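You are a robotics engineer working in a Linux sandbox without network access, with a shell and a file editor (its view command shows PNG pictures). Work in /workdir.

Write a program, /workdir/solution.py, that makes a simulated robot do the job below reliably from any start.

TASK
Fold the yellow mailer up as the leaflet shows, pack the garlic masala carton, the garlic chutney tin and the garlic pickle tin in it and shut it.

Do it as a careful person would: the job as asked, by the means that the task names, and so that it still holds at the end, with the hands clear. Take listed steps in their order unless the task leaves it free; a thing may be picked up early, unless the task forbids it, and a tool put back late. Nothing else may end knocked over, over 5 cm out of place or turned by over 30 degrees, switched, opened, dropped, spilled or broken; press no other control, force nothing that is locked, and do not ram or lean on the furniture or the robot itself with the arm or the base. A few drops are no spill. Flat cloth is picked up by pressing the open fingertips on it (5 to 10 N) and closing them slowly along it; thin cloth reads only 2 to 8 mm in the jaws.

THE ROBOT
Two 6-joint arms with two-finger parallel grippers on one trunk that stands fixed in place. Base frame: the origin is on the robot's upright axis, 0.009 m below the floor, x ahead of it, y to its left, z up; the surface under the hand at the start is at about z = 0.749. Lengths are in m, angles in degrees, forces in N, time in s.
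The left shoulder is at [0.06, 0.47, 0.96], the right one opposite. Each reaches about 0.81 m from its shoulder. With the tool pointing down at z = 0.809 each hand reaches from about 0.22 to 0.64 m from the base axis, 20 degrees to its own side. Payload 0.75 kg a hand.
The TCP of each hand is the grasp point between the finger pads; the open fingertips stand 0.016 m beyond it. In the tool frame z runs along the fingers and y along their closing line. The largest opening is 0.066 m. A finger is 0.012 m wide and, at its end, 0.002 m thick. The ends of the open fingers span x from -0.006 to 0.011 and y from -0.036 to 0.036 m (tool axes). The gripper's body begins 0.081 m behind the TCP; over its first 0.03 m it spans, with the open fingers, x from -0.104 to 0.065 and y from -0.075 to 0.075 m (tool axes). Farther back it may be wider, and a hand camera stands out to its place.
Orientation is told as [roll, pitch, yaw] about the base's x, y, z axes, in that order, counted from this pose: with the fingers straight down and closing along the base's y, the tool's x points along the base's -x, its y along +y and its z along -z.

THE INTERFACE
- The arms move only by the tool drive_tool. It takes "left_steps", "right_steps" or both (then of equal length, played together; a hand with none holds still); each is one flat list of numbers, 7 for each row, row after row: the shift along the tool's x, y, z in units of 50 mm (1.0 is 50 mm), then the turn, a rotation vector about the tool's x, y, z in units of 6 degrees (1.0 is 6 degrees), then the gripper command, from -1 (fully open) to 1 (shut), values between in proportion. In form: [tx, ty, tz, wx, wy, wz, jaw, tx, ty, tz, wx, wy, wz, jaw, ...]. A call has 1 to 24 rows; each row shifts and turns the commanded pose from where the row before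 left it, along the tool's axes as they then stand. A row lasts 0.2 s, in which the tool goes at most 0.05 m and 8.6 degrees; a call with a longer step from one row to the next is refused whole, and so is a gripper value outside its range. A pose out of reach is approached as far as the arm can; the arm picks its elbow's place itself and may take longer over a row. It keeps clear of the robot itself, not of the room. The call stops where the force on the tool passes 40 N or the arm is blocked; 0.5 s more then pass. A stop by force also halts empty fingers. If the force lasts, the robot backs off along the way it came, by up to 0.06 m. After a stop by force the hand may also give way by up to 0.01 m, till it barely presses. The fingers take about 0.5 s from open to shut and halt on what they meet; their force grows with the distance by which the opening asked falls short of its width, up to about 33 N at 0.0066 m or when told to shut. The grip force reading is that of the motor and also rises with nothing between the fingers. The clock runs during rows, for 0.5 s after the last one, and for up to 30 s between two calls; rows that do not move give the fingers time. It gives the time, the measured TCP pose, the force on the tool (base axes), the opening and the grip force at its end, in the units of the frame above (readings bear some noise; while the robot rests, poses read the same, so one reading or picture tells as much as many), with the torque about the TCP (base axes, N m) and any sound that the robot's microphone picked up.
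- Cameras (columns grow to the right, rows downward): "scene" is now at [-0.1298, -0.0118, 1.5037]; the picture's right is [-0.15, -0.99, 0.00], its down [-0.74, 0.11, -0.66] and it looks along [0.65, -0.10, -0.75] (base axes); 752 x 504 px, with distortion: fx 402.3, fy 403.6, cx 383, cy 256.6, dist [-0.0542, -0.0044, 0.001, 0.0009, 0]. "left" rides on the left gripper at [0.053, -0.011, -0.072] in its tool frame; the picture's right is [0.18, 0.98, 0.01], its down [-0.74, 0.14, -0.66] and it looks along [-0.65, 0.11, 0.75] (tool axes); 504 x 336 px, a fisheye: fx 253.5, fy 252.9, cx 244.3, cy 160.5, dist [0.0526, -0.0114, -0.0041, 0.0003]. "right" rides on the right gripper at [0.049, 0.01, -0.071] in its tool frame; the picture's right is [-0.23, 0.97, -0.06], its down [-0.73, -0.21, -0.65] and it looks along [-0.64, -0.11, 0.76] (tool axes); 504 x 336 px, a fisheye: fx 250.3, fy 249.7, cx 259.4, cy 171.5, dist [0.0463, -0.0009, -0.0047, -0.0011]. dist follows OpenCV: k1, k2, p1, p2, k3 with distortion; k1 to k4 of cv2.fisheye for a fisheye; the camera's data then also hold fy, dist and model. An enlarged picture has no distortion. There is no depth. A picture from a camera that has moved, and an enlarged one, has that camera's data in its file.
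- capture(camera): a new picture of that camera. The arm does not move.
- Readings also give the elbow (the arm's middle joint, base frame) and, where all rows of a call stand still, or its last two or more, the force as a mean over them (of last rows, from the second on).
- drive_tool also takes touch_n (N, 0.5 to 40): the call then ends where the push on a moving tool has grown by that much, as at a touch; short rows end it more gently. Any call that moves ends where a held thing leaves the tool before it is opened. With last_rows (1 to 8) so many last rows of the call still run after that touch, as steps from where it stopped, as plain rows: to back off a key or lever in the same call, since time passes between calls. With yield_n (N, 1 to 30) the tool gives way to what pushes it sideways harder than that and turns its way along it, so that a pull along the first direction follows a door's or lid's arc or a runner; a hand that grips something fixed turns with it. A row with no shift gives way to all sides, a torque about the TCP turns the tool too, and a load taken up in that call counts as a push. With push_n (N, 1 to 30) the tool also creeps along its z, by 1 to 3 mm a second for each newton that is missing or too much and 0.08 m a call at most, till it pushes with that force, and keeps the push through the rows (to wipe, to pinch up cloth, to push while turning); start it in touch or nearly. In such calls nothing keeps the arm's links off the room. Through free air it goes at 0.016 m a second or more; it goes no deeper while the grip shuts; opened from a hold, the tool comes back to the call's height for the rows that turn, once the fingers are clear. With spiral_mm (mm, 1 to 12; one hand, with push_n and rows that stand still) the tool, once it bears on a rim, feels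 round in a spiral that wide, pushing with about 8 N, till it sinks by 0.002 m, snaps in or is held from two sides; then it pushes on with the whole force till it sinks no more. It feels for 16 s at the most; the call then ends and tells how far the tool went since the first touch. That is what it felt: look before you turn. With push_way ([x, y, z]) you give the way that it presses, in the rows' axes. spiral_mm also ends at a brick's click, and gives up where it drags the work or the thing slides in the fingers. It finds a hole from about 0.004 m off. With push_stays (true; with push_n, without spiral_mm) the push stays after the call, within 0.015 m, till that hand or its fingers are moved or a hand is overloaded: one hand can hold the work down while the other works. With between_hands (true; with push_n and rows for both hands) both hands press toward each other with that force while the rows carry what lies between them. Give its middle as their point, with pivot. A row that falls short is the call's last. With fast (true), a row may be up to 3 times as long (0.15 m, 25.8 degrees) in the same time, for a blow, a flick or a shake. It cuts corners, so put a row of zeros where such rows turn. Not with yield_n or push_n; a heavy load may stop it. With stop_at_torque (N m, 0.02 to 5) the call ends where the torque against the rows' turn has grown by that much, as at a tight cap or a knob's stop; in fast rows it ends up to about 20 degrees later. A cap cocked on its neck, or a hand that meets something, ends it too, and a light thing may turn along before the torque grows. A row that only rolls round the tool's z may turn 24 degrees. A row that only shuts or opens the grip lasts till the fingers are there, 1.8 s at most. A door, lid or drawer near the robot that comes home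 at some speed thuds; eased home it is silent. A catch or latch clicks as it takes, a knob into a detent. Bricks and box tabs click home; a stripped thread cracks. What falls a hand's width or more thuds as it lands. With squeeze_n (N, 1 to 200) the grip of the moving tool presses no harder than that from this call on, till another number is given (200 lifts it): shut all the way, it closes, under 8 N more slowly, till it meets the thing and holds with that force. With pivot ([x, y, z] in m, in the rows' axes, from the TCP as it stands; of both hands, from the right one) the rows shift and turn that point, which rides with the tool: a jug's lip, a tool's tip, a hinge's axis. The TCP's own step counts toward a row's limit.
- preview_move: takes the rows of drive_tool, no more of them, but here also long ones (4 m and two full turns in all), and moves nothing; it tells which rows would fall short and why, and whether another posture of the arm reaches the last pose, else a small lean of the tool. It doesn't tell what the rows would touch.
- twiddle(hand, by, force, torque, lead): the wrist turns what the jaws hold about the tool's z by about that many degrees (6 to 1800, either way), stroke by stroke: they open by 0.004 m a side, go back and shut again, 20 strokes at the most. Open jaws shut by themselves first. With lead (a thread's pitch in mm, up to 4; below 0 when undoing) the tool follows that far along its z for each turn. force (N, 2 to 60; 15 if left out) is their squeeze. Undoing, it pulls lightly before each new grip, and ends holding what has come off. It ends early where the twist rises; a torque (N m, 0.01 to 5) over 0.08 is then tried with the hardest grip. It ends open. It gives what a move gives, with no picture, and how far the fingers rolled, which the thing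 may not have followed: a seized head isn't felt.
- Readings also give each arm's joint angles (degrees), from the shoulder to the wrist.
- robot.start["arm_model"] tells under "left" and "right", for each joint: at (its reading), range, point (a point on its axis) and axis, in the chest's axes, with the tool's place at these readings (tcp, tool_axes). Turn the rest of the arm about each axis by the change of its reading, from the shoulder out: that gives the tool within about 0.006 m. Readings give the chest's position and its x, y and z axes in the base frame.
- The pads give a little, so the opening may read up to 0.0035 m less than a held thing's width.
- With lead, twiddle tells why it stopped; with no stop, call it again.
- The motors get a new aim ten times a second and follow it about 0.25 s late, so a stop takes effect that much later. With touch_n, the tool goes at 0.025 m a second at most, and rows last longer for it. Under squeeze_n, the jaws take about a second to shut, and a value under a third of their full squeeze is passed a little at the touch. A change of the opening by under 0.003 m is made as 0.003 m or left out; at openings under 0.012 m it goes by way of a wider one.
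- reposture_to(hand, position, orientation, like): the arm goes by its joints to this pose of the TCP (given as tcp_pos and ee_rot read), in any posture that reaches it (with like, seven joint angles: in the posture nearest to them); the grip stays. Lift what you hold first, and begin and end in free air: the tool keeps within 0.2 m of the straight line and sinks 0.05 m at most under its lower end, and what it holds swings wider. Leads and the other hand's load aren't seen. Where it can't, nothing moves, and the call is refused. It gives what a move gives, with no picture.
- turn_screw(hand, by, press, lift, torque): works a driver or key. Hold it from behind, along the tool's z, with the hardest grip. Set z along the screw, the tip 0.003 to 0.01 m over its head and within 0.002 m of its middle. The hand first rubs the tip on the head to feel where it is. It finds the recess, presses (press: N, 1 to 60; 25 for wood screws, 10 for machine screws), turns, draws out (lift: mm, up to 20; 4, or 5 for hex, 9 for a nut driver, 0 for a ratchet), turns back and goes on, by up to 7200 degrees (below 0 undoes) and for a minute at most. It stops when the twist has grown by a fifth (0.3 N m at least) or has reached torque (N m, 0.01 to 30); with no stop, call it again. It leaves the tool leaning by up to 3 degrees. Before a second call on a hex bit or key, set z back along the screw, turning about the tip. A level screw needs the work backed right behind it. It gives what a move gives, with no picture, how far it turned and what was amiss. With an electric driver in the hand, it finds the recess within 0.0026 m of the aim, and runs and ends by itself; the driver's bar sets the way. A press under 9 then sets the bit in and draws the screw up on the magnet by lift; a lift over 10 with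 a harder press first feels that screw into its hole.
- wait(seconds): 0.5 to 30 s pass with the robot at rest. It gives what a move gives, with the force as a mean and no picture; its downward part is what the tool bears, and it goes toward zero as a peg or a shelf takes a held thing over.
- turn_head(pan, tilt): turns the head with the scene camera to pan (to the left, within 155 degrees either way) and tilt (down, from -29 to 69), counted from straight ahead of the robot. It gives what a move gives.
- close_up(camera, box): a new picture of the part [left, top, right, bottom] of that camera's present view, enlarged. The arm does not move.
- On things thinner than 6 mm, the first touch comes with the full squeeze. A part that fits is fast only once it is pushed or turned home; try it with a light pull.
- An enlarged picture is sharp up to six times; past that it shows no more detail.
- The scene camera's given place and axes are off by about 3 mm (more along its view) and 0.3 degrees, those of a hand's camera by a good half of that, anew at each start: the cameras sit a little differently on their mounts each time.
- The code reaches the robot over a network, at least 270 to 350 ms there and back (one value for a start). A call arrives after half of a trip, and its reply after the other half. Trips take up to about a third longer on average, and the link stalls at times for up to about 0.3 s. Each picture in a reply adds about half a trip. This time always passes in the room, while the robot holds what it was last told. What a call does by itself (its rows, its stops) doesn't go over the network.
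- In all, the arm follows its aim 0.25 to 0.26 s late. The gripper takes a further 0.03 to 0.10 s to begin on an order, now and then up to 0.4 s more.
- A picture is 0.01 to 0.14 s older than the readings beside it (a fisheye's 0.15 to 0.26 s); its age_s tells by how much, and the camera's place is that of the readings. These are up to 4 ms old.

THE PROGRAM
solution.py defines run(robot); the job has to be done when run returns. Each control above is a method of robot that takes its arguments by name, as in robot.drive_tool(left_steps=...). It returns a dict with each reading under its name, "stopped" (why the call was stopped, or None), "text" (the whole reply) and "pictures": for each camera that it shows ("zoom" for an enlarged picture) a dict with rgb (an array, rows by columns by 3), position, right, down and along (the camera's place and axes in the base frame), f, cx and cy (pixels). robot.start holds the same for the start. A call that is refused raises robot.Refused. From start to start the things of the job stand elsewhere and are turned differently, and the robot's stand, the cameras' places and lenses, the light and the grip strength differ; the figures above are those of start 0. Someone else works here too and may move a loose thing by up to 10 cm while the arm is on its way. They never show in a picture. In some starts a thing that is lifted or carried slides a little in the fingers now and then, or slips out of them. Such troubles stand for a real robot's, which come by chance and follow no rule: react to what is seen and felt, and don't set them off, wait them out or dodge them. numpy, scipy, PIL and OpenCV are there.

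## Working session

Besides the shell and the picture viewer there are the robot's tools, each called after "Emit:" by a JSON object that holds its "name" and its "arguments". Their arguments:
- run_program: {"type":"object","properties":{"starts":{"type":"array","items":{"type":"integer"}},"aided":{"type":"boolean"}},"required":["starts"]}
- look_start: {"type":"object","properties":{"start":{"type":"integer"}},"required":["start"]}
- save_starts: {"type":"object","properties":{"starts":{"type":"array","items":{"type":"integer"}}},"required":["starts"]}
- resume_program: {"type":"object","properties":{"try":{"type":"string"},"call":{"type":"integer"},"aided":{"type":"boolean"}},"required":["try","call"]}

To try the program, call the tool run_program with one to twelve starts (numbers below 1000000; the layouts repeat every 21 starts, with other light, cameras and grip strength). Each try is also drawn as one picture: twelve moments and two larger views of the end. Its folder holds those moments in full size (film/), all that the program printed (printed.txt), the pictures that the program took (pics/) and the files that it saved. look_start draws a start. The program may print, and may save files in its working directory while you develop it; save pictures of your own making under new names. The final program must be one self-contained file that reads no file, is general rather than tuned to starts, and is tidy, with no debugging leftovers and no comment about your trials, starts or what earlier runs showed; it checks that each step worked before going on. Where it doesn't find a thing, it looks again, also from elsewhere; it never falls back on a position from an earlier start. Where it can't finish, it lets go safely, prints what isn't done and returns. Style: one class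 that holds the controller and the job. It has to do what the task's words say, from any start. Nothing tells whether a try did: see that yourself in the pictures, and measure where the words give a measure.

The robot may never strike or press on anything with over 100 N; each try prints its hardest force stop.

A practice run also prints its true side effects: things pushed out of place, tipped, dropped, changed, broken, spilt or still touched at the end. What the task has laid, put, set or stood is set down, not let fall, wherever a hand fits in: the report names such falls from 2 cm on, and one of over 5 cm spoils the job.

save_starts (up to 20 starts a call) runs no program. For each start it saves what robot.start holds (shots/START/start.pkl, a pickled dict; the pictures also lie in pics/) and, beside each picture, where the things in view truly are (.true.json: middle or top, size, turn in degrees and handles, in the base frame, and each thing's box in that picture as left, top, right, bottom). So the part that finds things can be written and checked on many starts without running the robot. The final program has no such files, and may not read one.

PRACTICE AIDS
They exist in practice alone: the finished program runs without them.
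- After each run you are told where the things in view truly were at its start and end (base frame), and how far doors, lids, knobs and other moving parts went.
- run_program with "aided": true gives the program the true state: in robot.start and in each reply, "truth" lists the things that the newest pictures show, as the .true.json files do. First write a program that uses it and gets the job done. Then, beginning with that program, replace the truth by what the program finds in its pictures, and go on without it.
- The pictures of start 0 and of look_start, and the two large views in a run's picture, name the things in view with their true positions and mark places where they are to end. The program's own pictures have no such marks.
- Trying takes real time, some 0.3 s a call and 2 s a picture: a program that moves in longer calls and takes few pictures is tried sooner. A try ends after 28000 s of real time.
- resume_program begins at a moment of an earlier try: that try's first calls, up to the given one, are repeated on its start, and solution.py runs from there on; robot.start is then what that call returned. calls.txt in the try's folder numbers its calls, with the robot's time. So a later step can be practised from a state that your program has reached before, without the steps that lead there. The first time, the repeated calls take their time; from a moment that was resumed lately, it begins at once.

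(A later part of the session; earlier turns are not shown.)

View /workdir/v/m0.png

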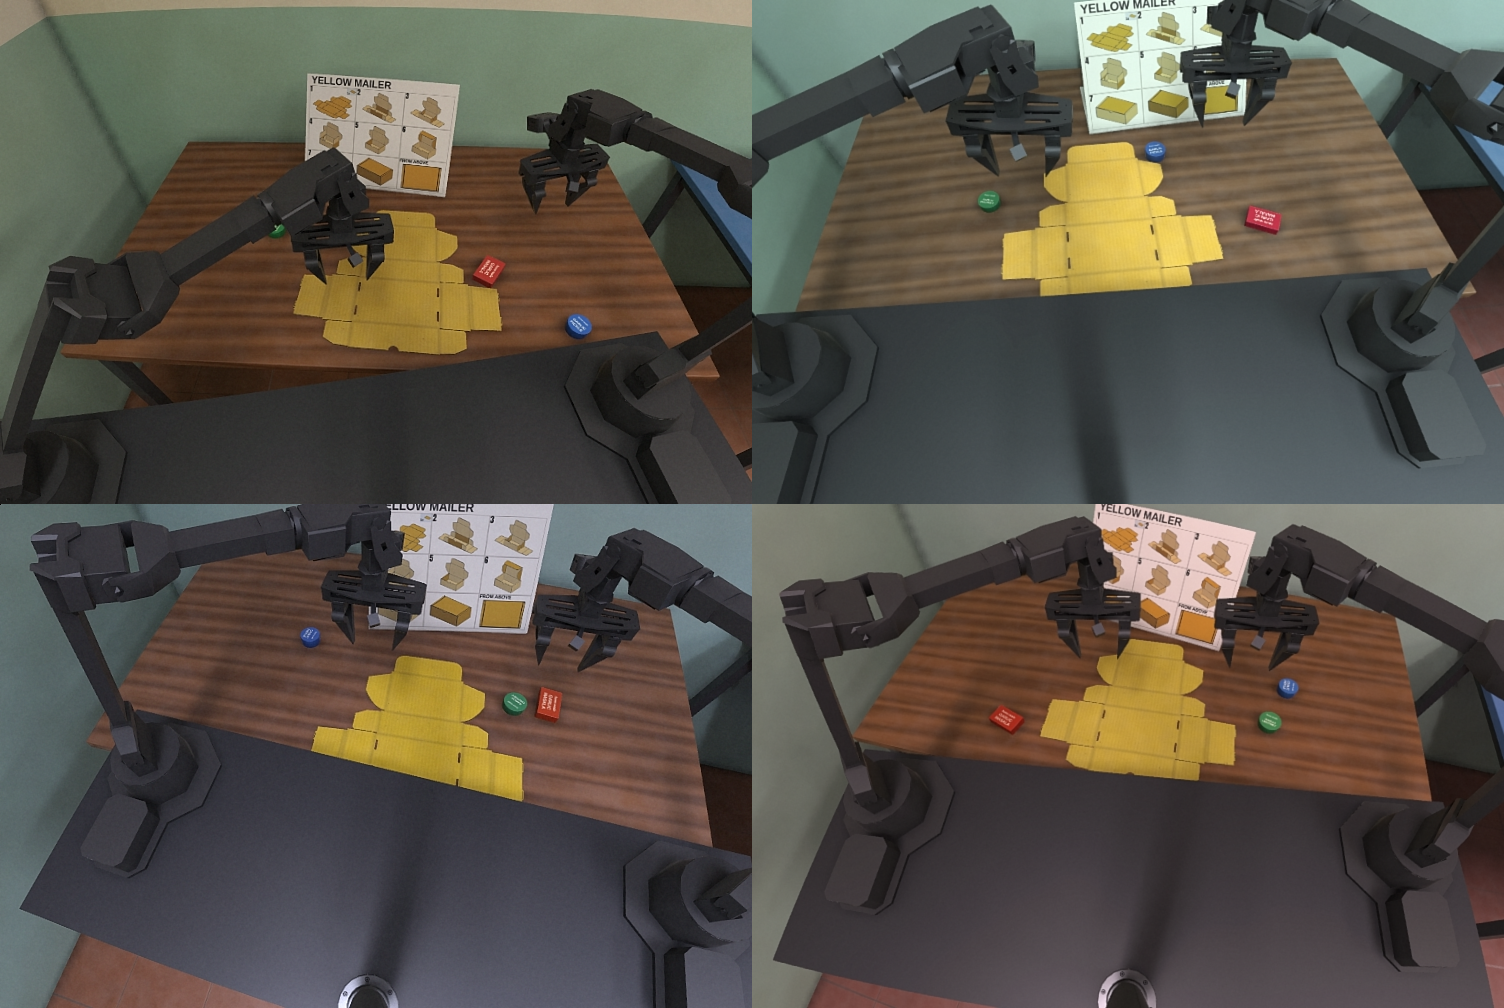

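View /workdir/v/m4.png

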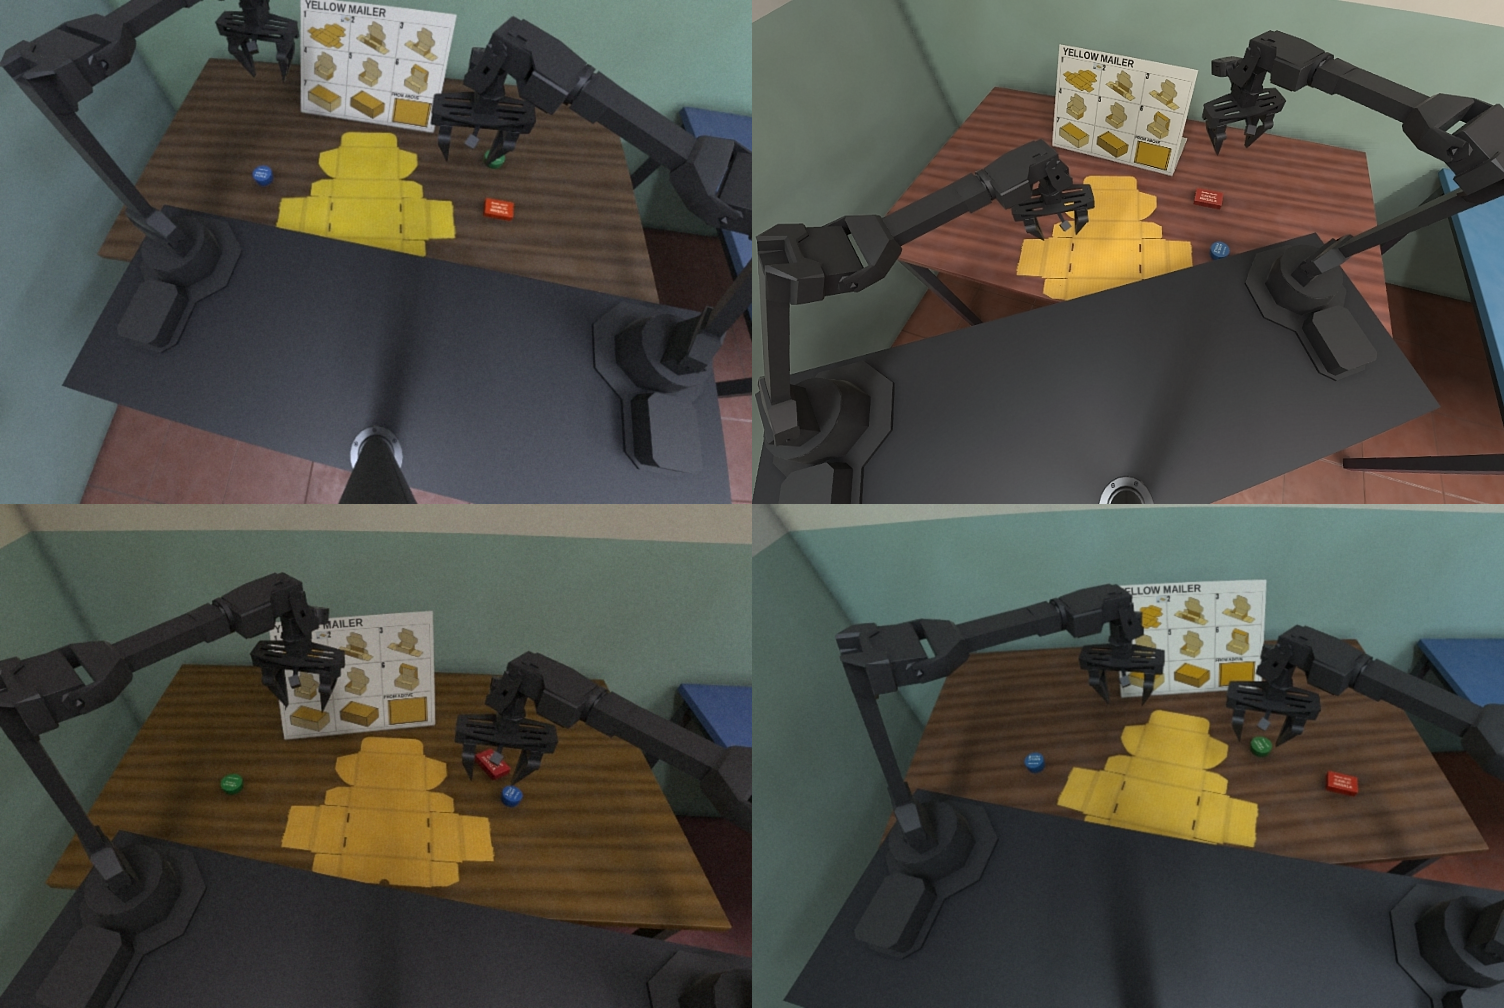

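View /workdir/v/m8.png

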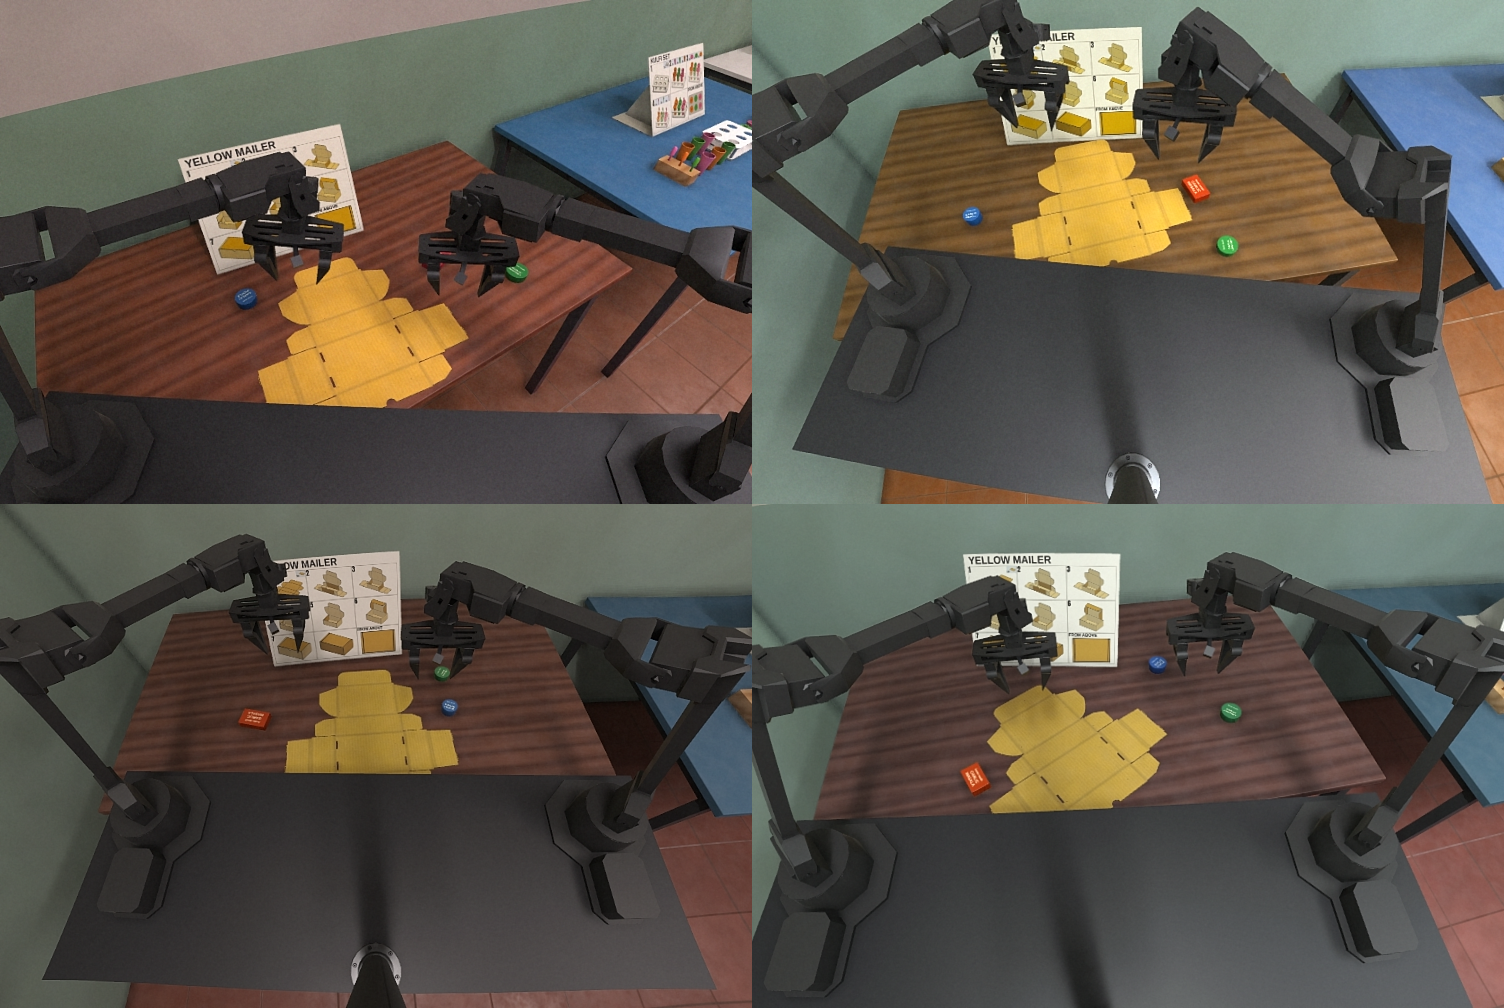

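View /workdir/v/m12.png

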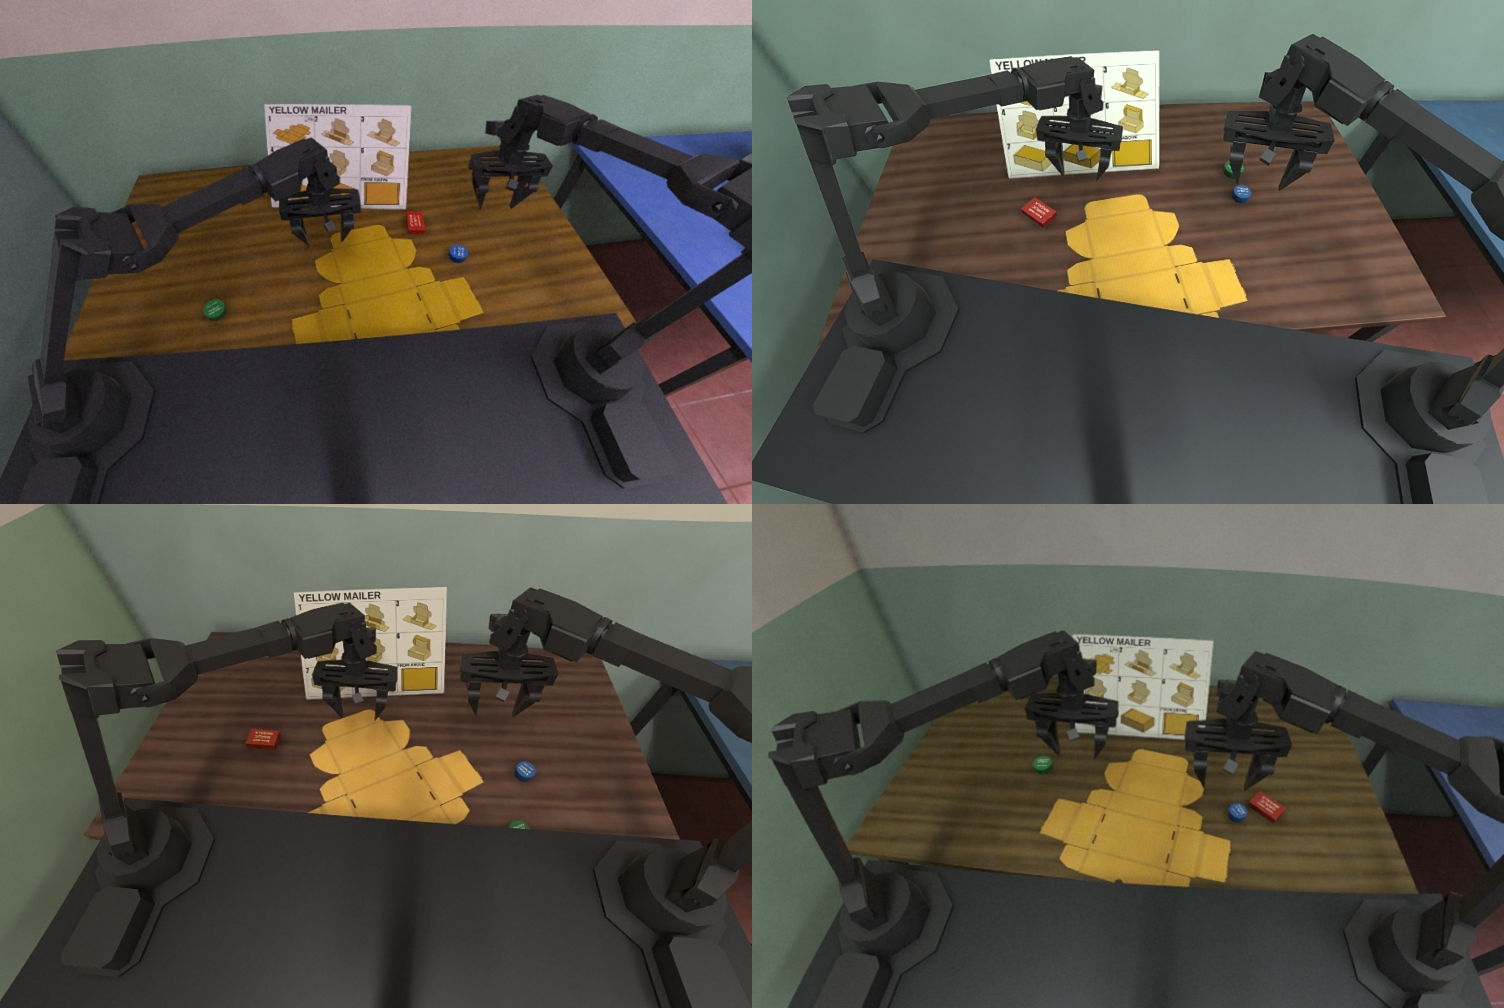

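View /workdir/v/m16.png

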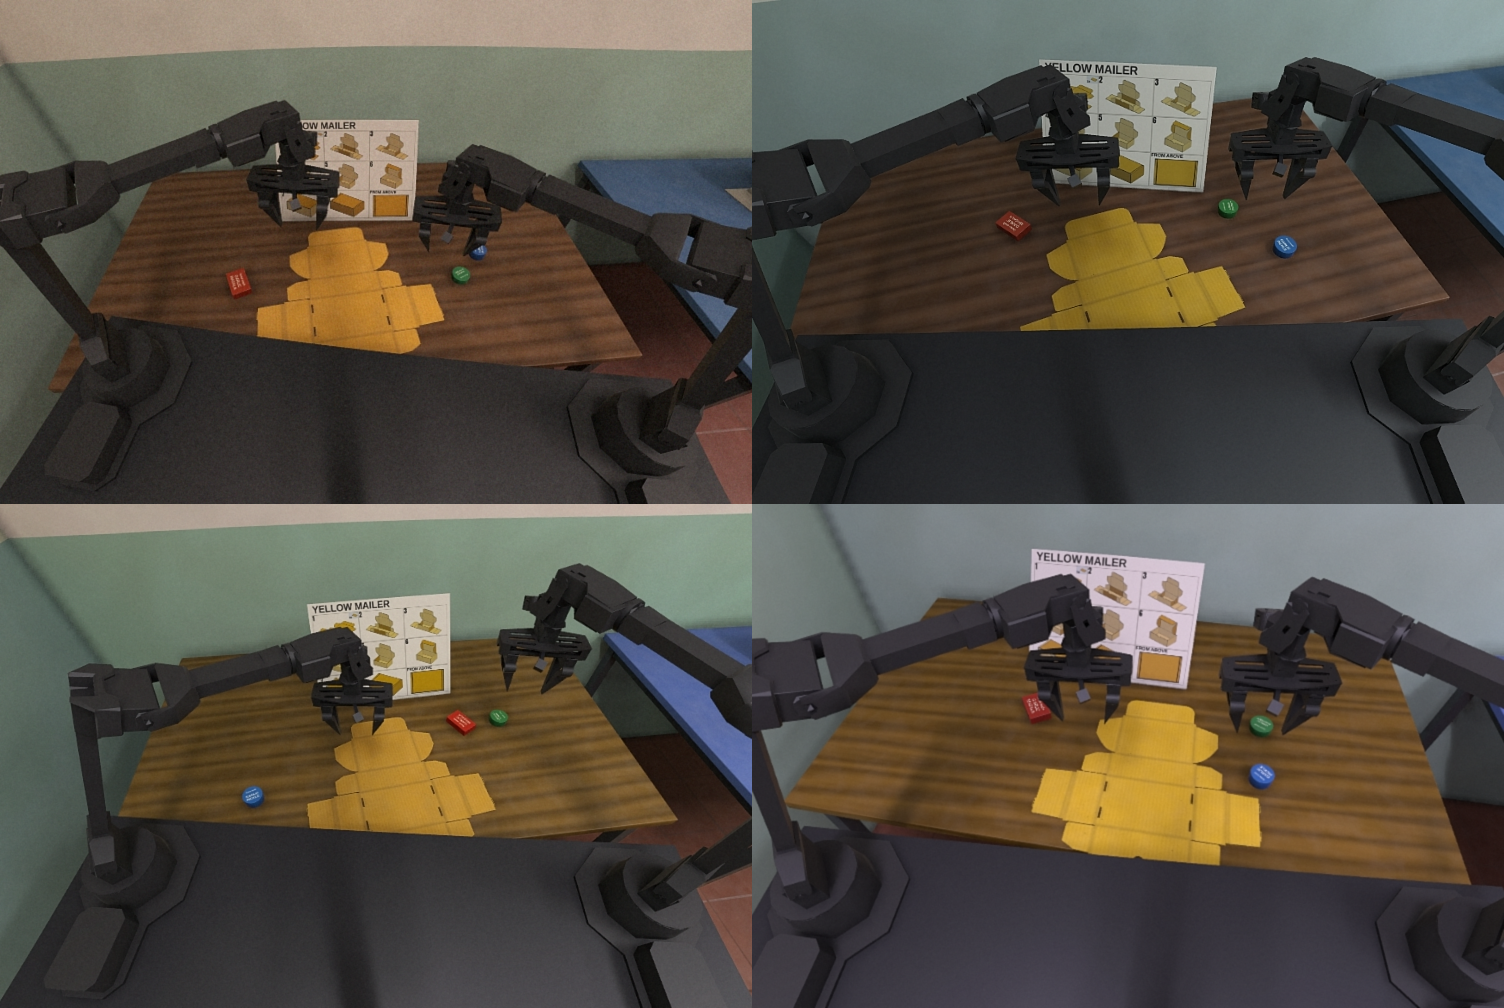

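```bash
cd /workdir && python3 -c "
import json, numpy as np
from collections import defaultdict
acc=defaultdict(list)
for s in range(20):
    names={}
    for c in ['scene','left','right']:
        for th in json.load(open(f'shots/{s}/pics/000_{c}.true.json'))['things']:
            names[th['name']]=th
    m=names['yellow mailer']; c=np.array(m['centre'])
    try:
        l=np.array(names['yellow mailer left inner wall']['handles'][0]); r=np.array(names['yellow mailer right inner wall']['handles'][0])
    except KeyError: continue
    ey=(l-r)/np.linalg.norm(l-r); ez=np.array([0,0,1.]); ex=np.cross(ey,ez); R=np.array([ex,ey,ez])
    for n,th in names.items():
        if 'moves' in th:
            acc[n].append(np.r_[R@(np.array(th['centre'])-c)*1000,R@(np.array(th['pivot'])-c)*1000,R@np.array(th['axis']), R@(np.array(th.get('handles',[c])[0])-c)*1000, th['now'], th['shut_open']])
np.set_printoptions(precision=1,suppress=True,linewidth=200)
for n in sorted(acc): print(f'{n[14:]:18s}',len(acc[n]),np.mean(acc[n],0))
"
cat > solution.py <<'E'
import numpy as np
def run(robot):
    r=robot.close_up(camera='scene',box=[300,65,470,200])
    r=robot.drive_tool(left_steps=[0,0.9,0,0,0,0,-1]*8)
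    print(r['text'])
    r=robot.close_up(camera='scene',box=[300,70,390,130])
    r=robot.close_up(camera='scene',box=[370,70,460,130])
    r=robot.close_up(camera='scene',box=[300,70,465,200])
    r=robot.close_up(camera='scene',box=[280,200,520,360])
    r=robot.close_up(camera='scene',box=[400,270,520,360])
    r=robot.close_up(camera='scene',box=[360,200,480,290])
    r=robot.close_up(camera='scene',box=[490,80,660,220])
    print(r['text'], {k:v for k,v in r['pictures']['zoom'].items() if k!='rgb'}, r['pictures']['zoom']['rgb'].shape, r.keys())
    print([a for a in dir(robot)])
E
```

```text
back wall          11 [93.3  0.   0.  61.8  0.3  0.  -0.  -1.   0.   0.   0.   0.   0.  90.   0. ]
front wall         10 [-92.5  -0.1   0.  -61.5   0.    0.   -0.    1.    0.    0.    0.    0.    0.   90.    0. ]
left back ear      14 [ 91.8 122.5   0.   93.8  94.8   0.    1.   -0.    0.   87.9 144.5   0.    0.   90.    0. ]
left front ear     8 [-91.6 122.5   0.  -93.6  94.7   0.    1.   -0.    0.  -87.6 144.5   0.    0.   90.    0. ]
left inner wall    14 [  0.1 199.2   0.    0.1 168.1   0.    1.   -0.    0.    0.1 222.3   0.    0.   90.    0. ]
left lid wing      5 [185.6 110.1   0.  182.8  87.1   0.    1.   -0.    0.  198.3 132.9   0.    0.   90.    0. ]
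left outer wall    14 [  0.  130.    0.    0.1  98.1   0.    1.   -0.    0.    0.    0.    0.    0.   90.    0. ]
left wall top      14 [  0.1 164.9   0.    0.1 161.3   0.    1.   -0.    0.    0.    0.    0.    0.   90.    0. ]
lid                2 [185.1  -0.2   0.  124.8  -0.2   0.   -0.   -1.    0.    0.    0.    0.    0.   90.    0. ]
right back ear     8 [  91.6 -122.5    0.    93.6  -95.     0.    -1.     0.     0.    87.6 -144.6    0.     0.    90.     0. ]
right front ear    11 [ -91.7 -122.6    0.   -93.8  -94.9    0.    -1.     0.     0.   -87.5 -144.5    0.     0.    90.     0. ]
right inner wall   14 [   0.2 -199.1    0.    -0.  -167.9    0.    -1.     0.     0.     0.1 -222.4    0.     0.    90.     0. ]
right lid wing     2 [ 185.6 -110.3    0.   182.5  -86.7    0.    -1.     0.     0.   198.3 -132.7    0.     0.    90.     0. ]
right outer wall   12 [  -0.1 -130.1    0.     0.1  -98.2    0.    -1.     0.     0.     0.     0.     0.     0.    90.     0. ]
right wall top     14 [   0.1 -164.8    0.     0.  -161.3    0.    -1.     0.     0.     0.     0.     0.     0.    90.     0. ]
tuck flap          1 [272.6  -0.2   0.  244.8   0.5   0.   -0.   -1.    0.  292.3   0.3   0.    0.   90.    0. ]
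```

Emit:
{"name": "run_program", "arguments": {"starts": [0], "aided": true}}

```text
start 0: the program ran to its end; ended at 6 s after 9 calls; force stops 0; side effects: none; picture: runs/002_start0/film.png
truly, at the start (base frame, m): yellow mailer middle [0.385, -0.125, 0.751], turned -104.0 degrees; garlic masala carton middle [0.431, -0.356, 0.758], turned 136.0 degrees; yellow mailer inside top [0.388, -0.126, 0.752], turned -104.0 degrees; garlic chutney tin middle [0.655, 0.153, 0.759], turned -22.0 degrees; garlic pickle tin middle [0.251, -0.498, 0.761], turned -156.0 degrees; yellow mailer left front ear middle [0.326, 0.017, 0.751], turned to -0.0 degrees (shut 90.0, open 0.0); yellow mailer front wall middle [0.295, -0.102, 0.751], turned to 0.0 degrees (shut 90.0, open 0.0); yellow mailer left outer wall middle [0.417, 0.001, 0.751], turned to 0.0 degrees (shut 90.0, open 0.0); yellow mailer right inner wall middle [0.335, -0.318, 0.751], turned to 0.0 degrees (shut 90.0, open 0.0); yellow mailer left wall top middle [0.425, 0.035, 0.751], turned to 0.0 degrees (shut 90.0, open 0.0); yellow mailer right wall top middle [0.344, -0.284, 0.751], turned to 0.0 degrees (shut 90.0, open 0.0); yellow mailer left inner wall middle [0.434, 0.068, 0.751], turned to 0.0 degrees (shut 90.0, open 0.0); yellow mailer right back ear middle [0.443, -0.266, 0.751], turned to 0.0 degrees (shut 90.0, open 0.0); yellow mailer right outer wall middle [0.352, -0.251, 0.751], turned to 0.0 degrees (shut 90.0, open 0.0); yellow mailer right front ear middle [0.265, -0.221, 0.751], turned to -0.0 degrees (shut 90.0, open 0.0); yellow mailer left back ear middle [0.504, -0.029, 0.751], turned to 0.0 degrees (shut 90.0, open 0.0)
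truly, at the end (base frame, m): yellow mailer middle [0.385, -0.125, 0.751], turned -104.0 degrees; garlic masala carton middle [0.431, -0.356, 0.758], turned 136.0 degrees; yellow mailer inside top [0.388, -0.126, 0.752], turned -104.0 degrees; garlic chutney tin middle [0.655, 0.153, 0.759], turned -22.0 degrees; garlic pickle tin middle [0.251, -0.498, 0.761], turned -156.0 degrees; yellow mailer right inner wall middle [0.335, -0.318, 0.751], turned to 0.0 degrees (shut 90.0, open 0.0); yellow mailer right wall top middle [0.344, -0.284, 0.751], turned to 0.0 degrees (shut 90.0, open 0.0); yellow mailer right back ear middle [0.443, -0.266, 0.751], turned to 0.0 degrees (shut 90.0, open 0.0); yellow mailer right outer wall middle [0.352, -0.251, 0.751], turned to 0.0 degrees (shut 90.0, open 0.0); yellow mailer right lid wing middle [0.537, -0.277, 0.751], turned to 0.0 degrees (shut 90.0, open 0.0); yellow mailer right front ear middle [0.265, -0.221, 0.751], turned to -0.0 degrees (shut 90.0, open 0.0); yellow mailer back wall middle [0.475, -0.148, 0.751], turned to -0.0 degrees (shut 90.0, open 0.0); yellow mailer left inner wall middle [0.434, 0.068, 0.751], turned to 0.0 degrees (shut 90.0, open 0.0); yellow mailer lid middle [0.563, -0.17, 0.751], turned to -0.0 degrees (shut 90.0, open 0.0); yellow mailer left front ear middle [0.326, 0.017, 0.751], turned to -0.0 degrees (shut 90.0, open 0.0); yellow mailer left wall top middle [0.425, 0.035, 0.751], turned to 0.0 degrees (shut 90.0, open 0.0)
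truly, parts that move: yellow mailer left front ear turns from 90 (shut) to 0 (open) degrees: -0 at the start, -0 to -0 on the way, -0 at the end; yellow mailer front wall turns from 90 (shut) to 0 (open) degrees: 0 at the start, 0 to 0 on the way, 0 at the end; yellow mailer left outer wall turns from 90 (shut) to 0 (open) degrees: 0 at the start, 0 to 0 on the way, 0 at the end; yellow mailer right inner wall turns from 90 (shut) to 0 (open) degrees: 0 at the start, 0 to 0 on the way, 0 at the end; yellow mailer left wall top turns from 90 (shut) to 0 (open) degrees: 0 at the start, 0 to 0 on the way, 0 at the end; yellow mailer right wall top turns from 90 (shut) to 0 (open) degrees: 0 at the start, 0 to 0 on the way, 0 at the end; yellow mailer left inner wall turns from 90 (shut) to 0 (open) degrees: 0 at the start, 0 to 0 on the way, 0 at the end; yellow mailer right back ear turns from 90 (shut) to 0 (open) degrees: 0 at the start, 0 to 0 on the way, 0 at the end
clock: 2.7
left_tcp_pos: [0.2903, 0.3382, 0.9974]
left_ee_rot: [0.3, 0.4, -0.3]
left_ft_force: [6.5, -4.4, 1.3]
left_ft_torque: [0.03, -0.12, -0.03]
left_gripper_width: 0.066
left_grasp_force: 0.1
left_joint angles: [29.8, -16.0, 0.0, 119.0, 0.0, 77.5, 29.4]
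left_elbow: [0.038, 0.4829, 1.2651]
right_tcp_pos: [0.3842, -0.412, 1.0109]
right_ee_rot: [0.1, 0.8, 0.2]
right_ft_force: [2.4, 1.4, 0.9]
right_ft_torque: [-0.12, 0.28, 0.02]
right_gripper_width: 0.066
right_grasp_force: 0.0
right_joint angles: [10.0, -4.3, 0.0, 104.5, 0.2, 80.6, 9.8]
right_elbow: [0.096, -0.464, 1.264]
left joints allow a turn about the tool's z of: [200.0, -140.0]
chest position: [-0.0002, 0.0, 0.9604]
chest axes: [[1.0, 0.0, 0.0], [0.0, 1.0, 0.0], [0.0, 0.0, 1.0]]
head pan, tilt: [-8.7, 48.8]
3.42 times; it has an f, cx and cy of its own {'position': array([-0.1298, -0.0118,  1.5037]), 'right': array([-0.151 , -0.9885,  0.    ]), 'down': array([-0.7437,  0.1136, -0.6588]), 'along': array([ 0.6513, -0.0995, -0.7523]), 'f': 1376.1, 'cx': -301.3, 'cy': 628.8, 'age_s': 0.044} (503, 752, 3) dict_keys(['stopped', 'text', '3.42 times; it has an f, cx and cy of its own', 'truth', 'pictures'])
['Refused', '__class__', '__copy__', '__deepcopy__', '__delattr__', '__dict__', '__dir__', '__doc__', '__eq__', '__firstlineno__', '__format__', '__ge__', '__getattr__', '__getattribute__', '__getstate__', '__gt__', '__hash__', '__init__', '__init_subclass__', '__le__', '__lt__', '__module__', '__ne__', '__new__', '__reduce__', '__reduce_ex__', '__repr__', '__setattr__', '__sizeof__', '__static_attributes__', '__str__', '__subclasshook__', '__weakref__', '_answer', '_n', 'start']
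```

```bash
cd /workdir; ls -R runs/002_start0; cat runs/002_start0/calls.txt; ls runs
```

```text
runs/002_start0:
calls.txt
film
film.png
pics
printed.txt
solution.py

runs/002_start0/film:
00_0s.png
01_0s.png
02_0s.png
03_5s.png
04_5s.png
05_5s.png
06_5s.png
07_5s.png
08_5s.png
09_6s.png
10_6s.png
11_6s.png

runs/002_start0/pics:
000_left.json
000_left.png
000_right.json
000_right.png
000_scene.json
000_scene.png
001_zoom.json
001_zoom.png
003_zoom.json
003_zoom.png
004_zoom.json
004_zoom.png
005_zoom.json
005_zoom.png
006_zoom.json
006_zoom.png
007_zoom.json
007_zoom.png
008_zoom.json
008_zoom.png
010_zoom.json
010_zoom.png
1 0.2 s close_up
2 2.7 s drive_tool
3 3.0 s close_up
4 3.5 s close_up
5 3.9 s close_up
6 4.4 s close_up
7 4.9 s close_up
8 5.3 s close_up
9 5.8 s close_up
002_start0
```

View /workdir/runs/002_start0/pics/005_zoom.png

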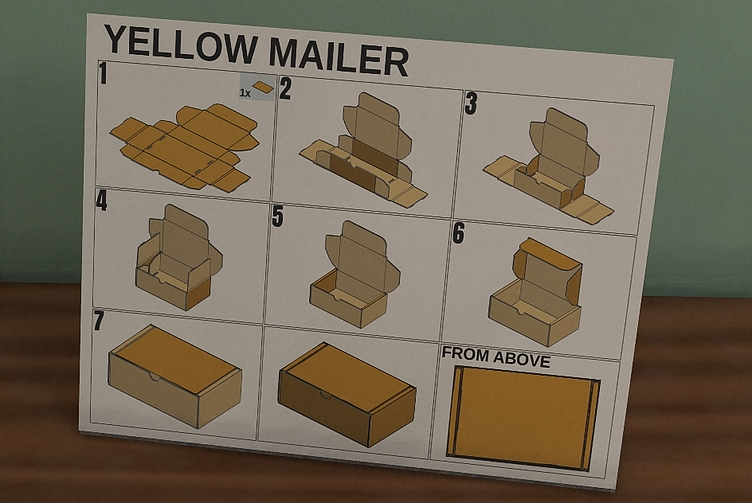

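View /workdir/runs/002_start0/pics/003_zoom.png

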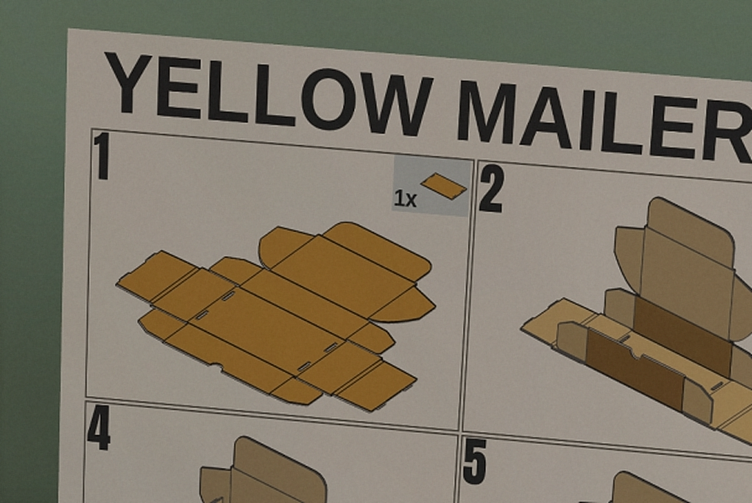

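View /workdir/runs/002_start0/pics/006_zoom.png

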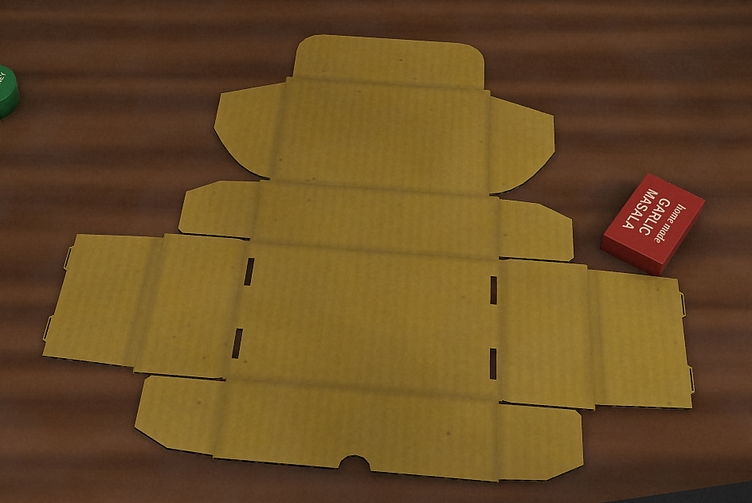

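View /workdir/runs/002_start0/pics/007_zoom.png

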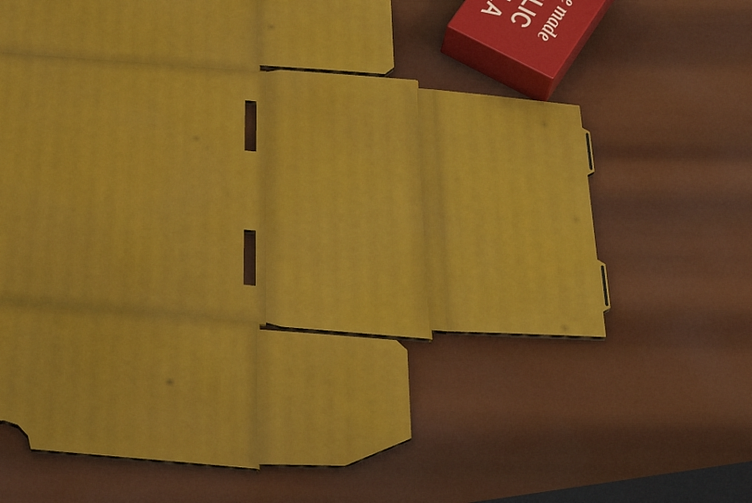

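View /workdir/runs/002_start0/pics/010_zoom.png

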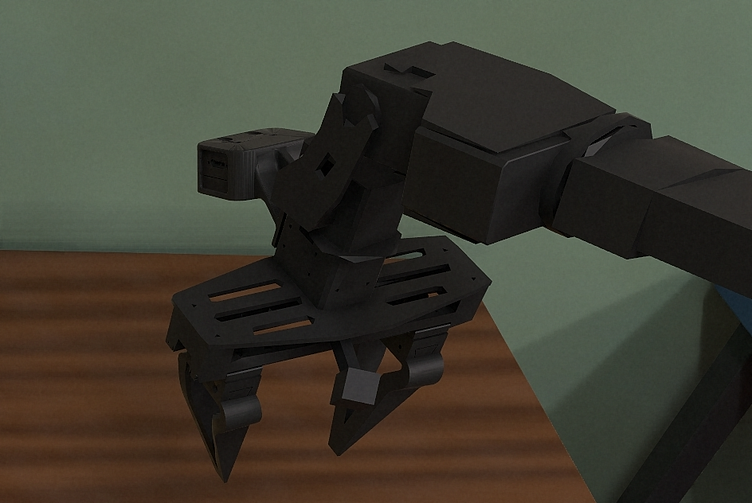

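View /workdir/runs/002_start0/film.png

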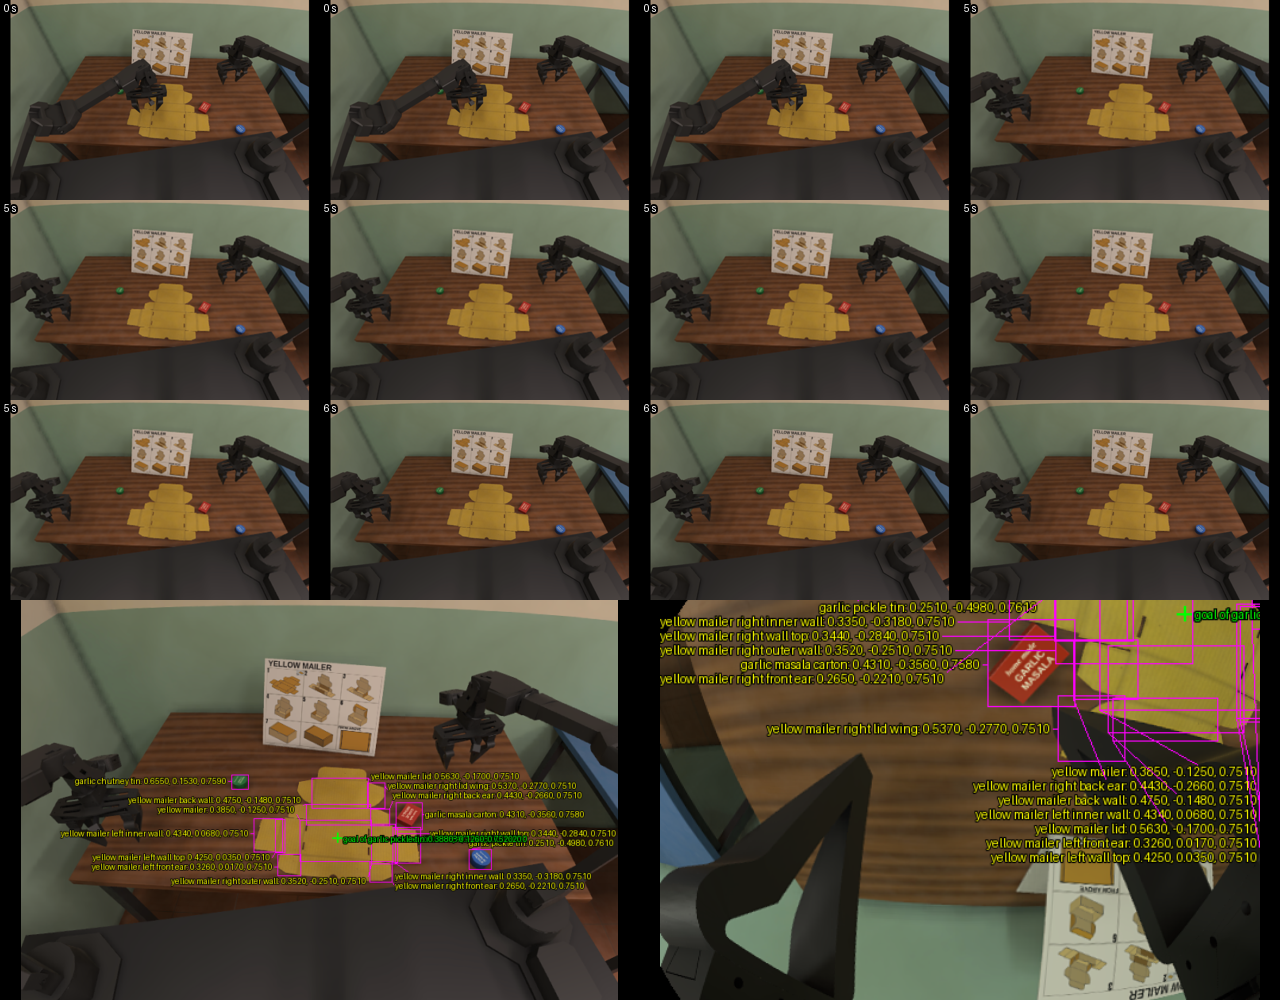

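```bash
cd /workdir && mkdir -p src exp tools
cat > exp/lib0.py <<'E'
import numpy as np, pickle, time
from scipy.spatial.transform import Rotation as Rot
np.set_printoptions(precision=1,suppress=True,linewidth=200)
DOWN=np.diag([-1.,1,-1])
def pose(p,R):
    T=np.eye(4); T[:3,:3]=R; T[:3,3]=p; return T
def rpy(r,p,y): return Rot.from_euler('xyz',[r,p,y],degrees=True).as_matrix()@DOWN
def rv(R): return Rot.from_matrix(R).as_rotvec()
class B:
    def __init__(s,robot):
        s.r=robot; s.log=[]; s.last=robot.start
        s.cmd={h:s.meas(h) for h in('left','right')}; s.jaw={'left':-1,'right':-1}
        s.rec('start',robot.start)
    def meas(s,h): return pose(s.last[h+'_tcp_pos'],rpy(*s.last[h+'_ee_rot']))
    def rec(s,tag,r):
        if 'left_tcp_pos' in r: s.last=r
        s.log.append(dict(tag=tag,reply=dict(r),last={k:v for k,v in s.last.items() if k not in('pictures','truth')},cmd={h:s.cmd[h].copy() for h in s.cmd}))
        return r
    def save(s): pickle.dump(s.log,open('log.pkl','wb'))
    def go(s,left=None,right=None,step=0.03,turn=6,still=0,**kw):
        tg={h:T for h,T in(('left',left),('right',right)) if T is not None}
        n=1
        for h,T in tg.items():
            n=max(n,int(np.ceil(np.linalg.norm(T[:3,3]-s.cmd[h][:3,3])/step)),int(np.ceil(np.degrees(np.linalg.norm(rv(s.cmd[h][:3,:3].T@T[:3,:3])))/turn)))
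        rows={}
        for h,T in tg.items():
            A=s.cmd[h]; w=rv(A[:3,:3].T@T[:3,:3]); rows[h]=[]; P=A
            for i in range(1,n+1):
                Q=pose(A[:3,3]+(T[:3,3]-A[:3,3])*i/n,A[:3,:3]@Rot.from_rotvec(w*i/n).as_matrix())
                rows[h].append([*(P[:3,:3].T@(Q[:3,3]-P[:3,3])/0.05),*(np.degrees(w/n)/6),s.jaw[h]]); P=Q
            rows[h]+=[[0]*6+[s.jaw[h]]]*still
            s.cmd[h]=T
        for i in range(0,n+still,24):
            r=s.r.drive_tool(**{h+'_steps':[float(x) for row in rows[h][i:i+24] for x in row] for h in rows},**kw)
            if r['stopped']: print('STOP',r['stopped']); break
        return s.rec('go',r)
    def err(s,h):
        M=s.meas(h); C=s.cmd[h]
        return f"{h} t={s.last['clock']} dp {(M[:3,3]-C[:3,3])*1000} dr {np.degrees(rv(M[:3,:3]@C[:3,:3].T))} F {s.last[h+'_ft_force']} w {s.last[h+'_gripper_width']} q {s.last[h+'_joint angles']}"
    def pic(s,c): return s.rec('pic',s.r.capture(camera=c))
    def zoom(s,c,box): return s.rec('zoom',s.r.close_up(camera=c,box=[int(b) for b in box]))
def proj(c,P):
    d=np.asarray(P)-c['position']; x=d@c['right']/(d@c['along']); y=d@c['down']/(d@c['along'])
    k=1+c['dist'][0]*(x*x+y*y) if 'dist' in c else 1
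    return c['cx']+c['f']*x*k, c['cy']+c.get('fy',c['f'])*y*k
E
cat > exp/e1.py <<'E'
def run(robot):
    b=B(robot); t0=time.time()
    for i in range(3):
        r=b.go(right=b.cmd['right']); print(b.err('right'))
    print(r.keys(), len(r.get('truth',[])))
    b.go(left=pose([0.3,0.4,1.0],rpy(0,0,0)),right=pose([0.38,-0.2,0.85],rpy(0,0,0))); print(b.err('right'))
    for d in ([0,0,0],[0.02,0,0],[-0.02,0,0],[0,0.02,0],[0,-0.02,0],[0,0,0.02],[0,0,-0.02],[0,0,-0.002],[0,0,0.002],[0,0,0.002],[0,0,0.002],[0,0,0.002],[0,0,0.002],[0,0,0]):
        T=b.cmd['right'].copy(); T[:3,3]+=d
        b.go(right=T,step=0.01); print(d,b.err('right'))
    r=b.rec('wait',robot.wait(seconds=3)); print(b.err('right'))
    print('real',time.time()-t0)
    for p,o in (([0.36,-0.15,0.87],(0,0,0)),([0.36,-0.15,0.80],(0,0,0)),([0.38,-0.2,0.85],(0,0,76)),([0.38,-0.2,0.85],(0,-30,76)),([0.38,-0.2,0.85],(0,20,76)),([0.45,-0.15,0.85],(0,0,166)),([0.38,-0.05,0.85],(0,0,-104)),([0.36,-0.15,0.85],(30,0,0)),([0.36,-0.15,0.87],(0,0,0))):
        b.go(right=pose(p,rpy(*o)),still=1); print(b.err('right'))
        b.pic('right')
    cam=robot.start['pictures']['scene']
    a=cam['along']; ri=cam['right']; dn=cam['down']
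    c=cam['position']+0.62*a
    for jaw in (-1,1):
      b.jaw['right']=jaw
      for xa in (-a,dn):
        z=-ri; R=np.c_[xa,np.cross(z,xa),z]; R=Rot.from_matrix(R).as_matrix()
        b.go(right=pose(c,R),still=3); print(b.err('right'))
        u,v=proj(cam,c)
        b.zoom('scene',[u-30,v-42,u+96,v+42])
        if jaw<0: b.zoom('scene',[u-50,v-100,u+250,v+100])
    b.pic('right')
    print('real',time.time()-t0)
    b.save()
E
cat exp/lib0.py exp/e1.py > solution.py
```

```text
(no output)
```

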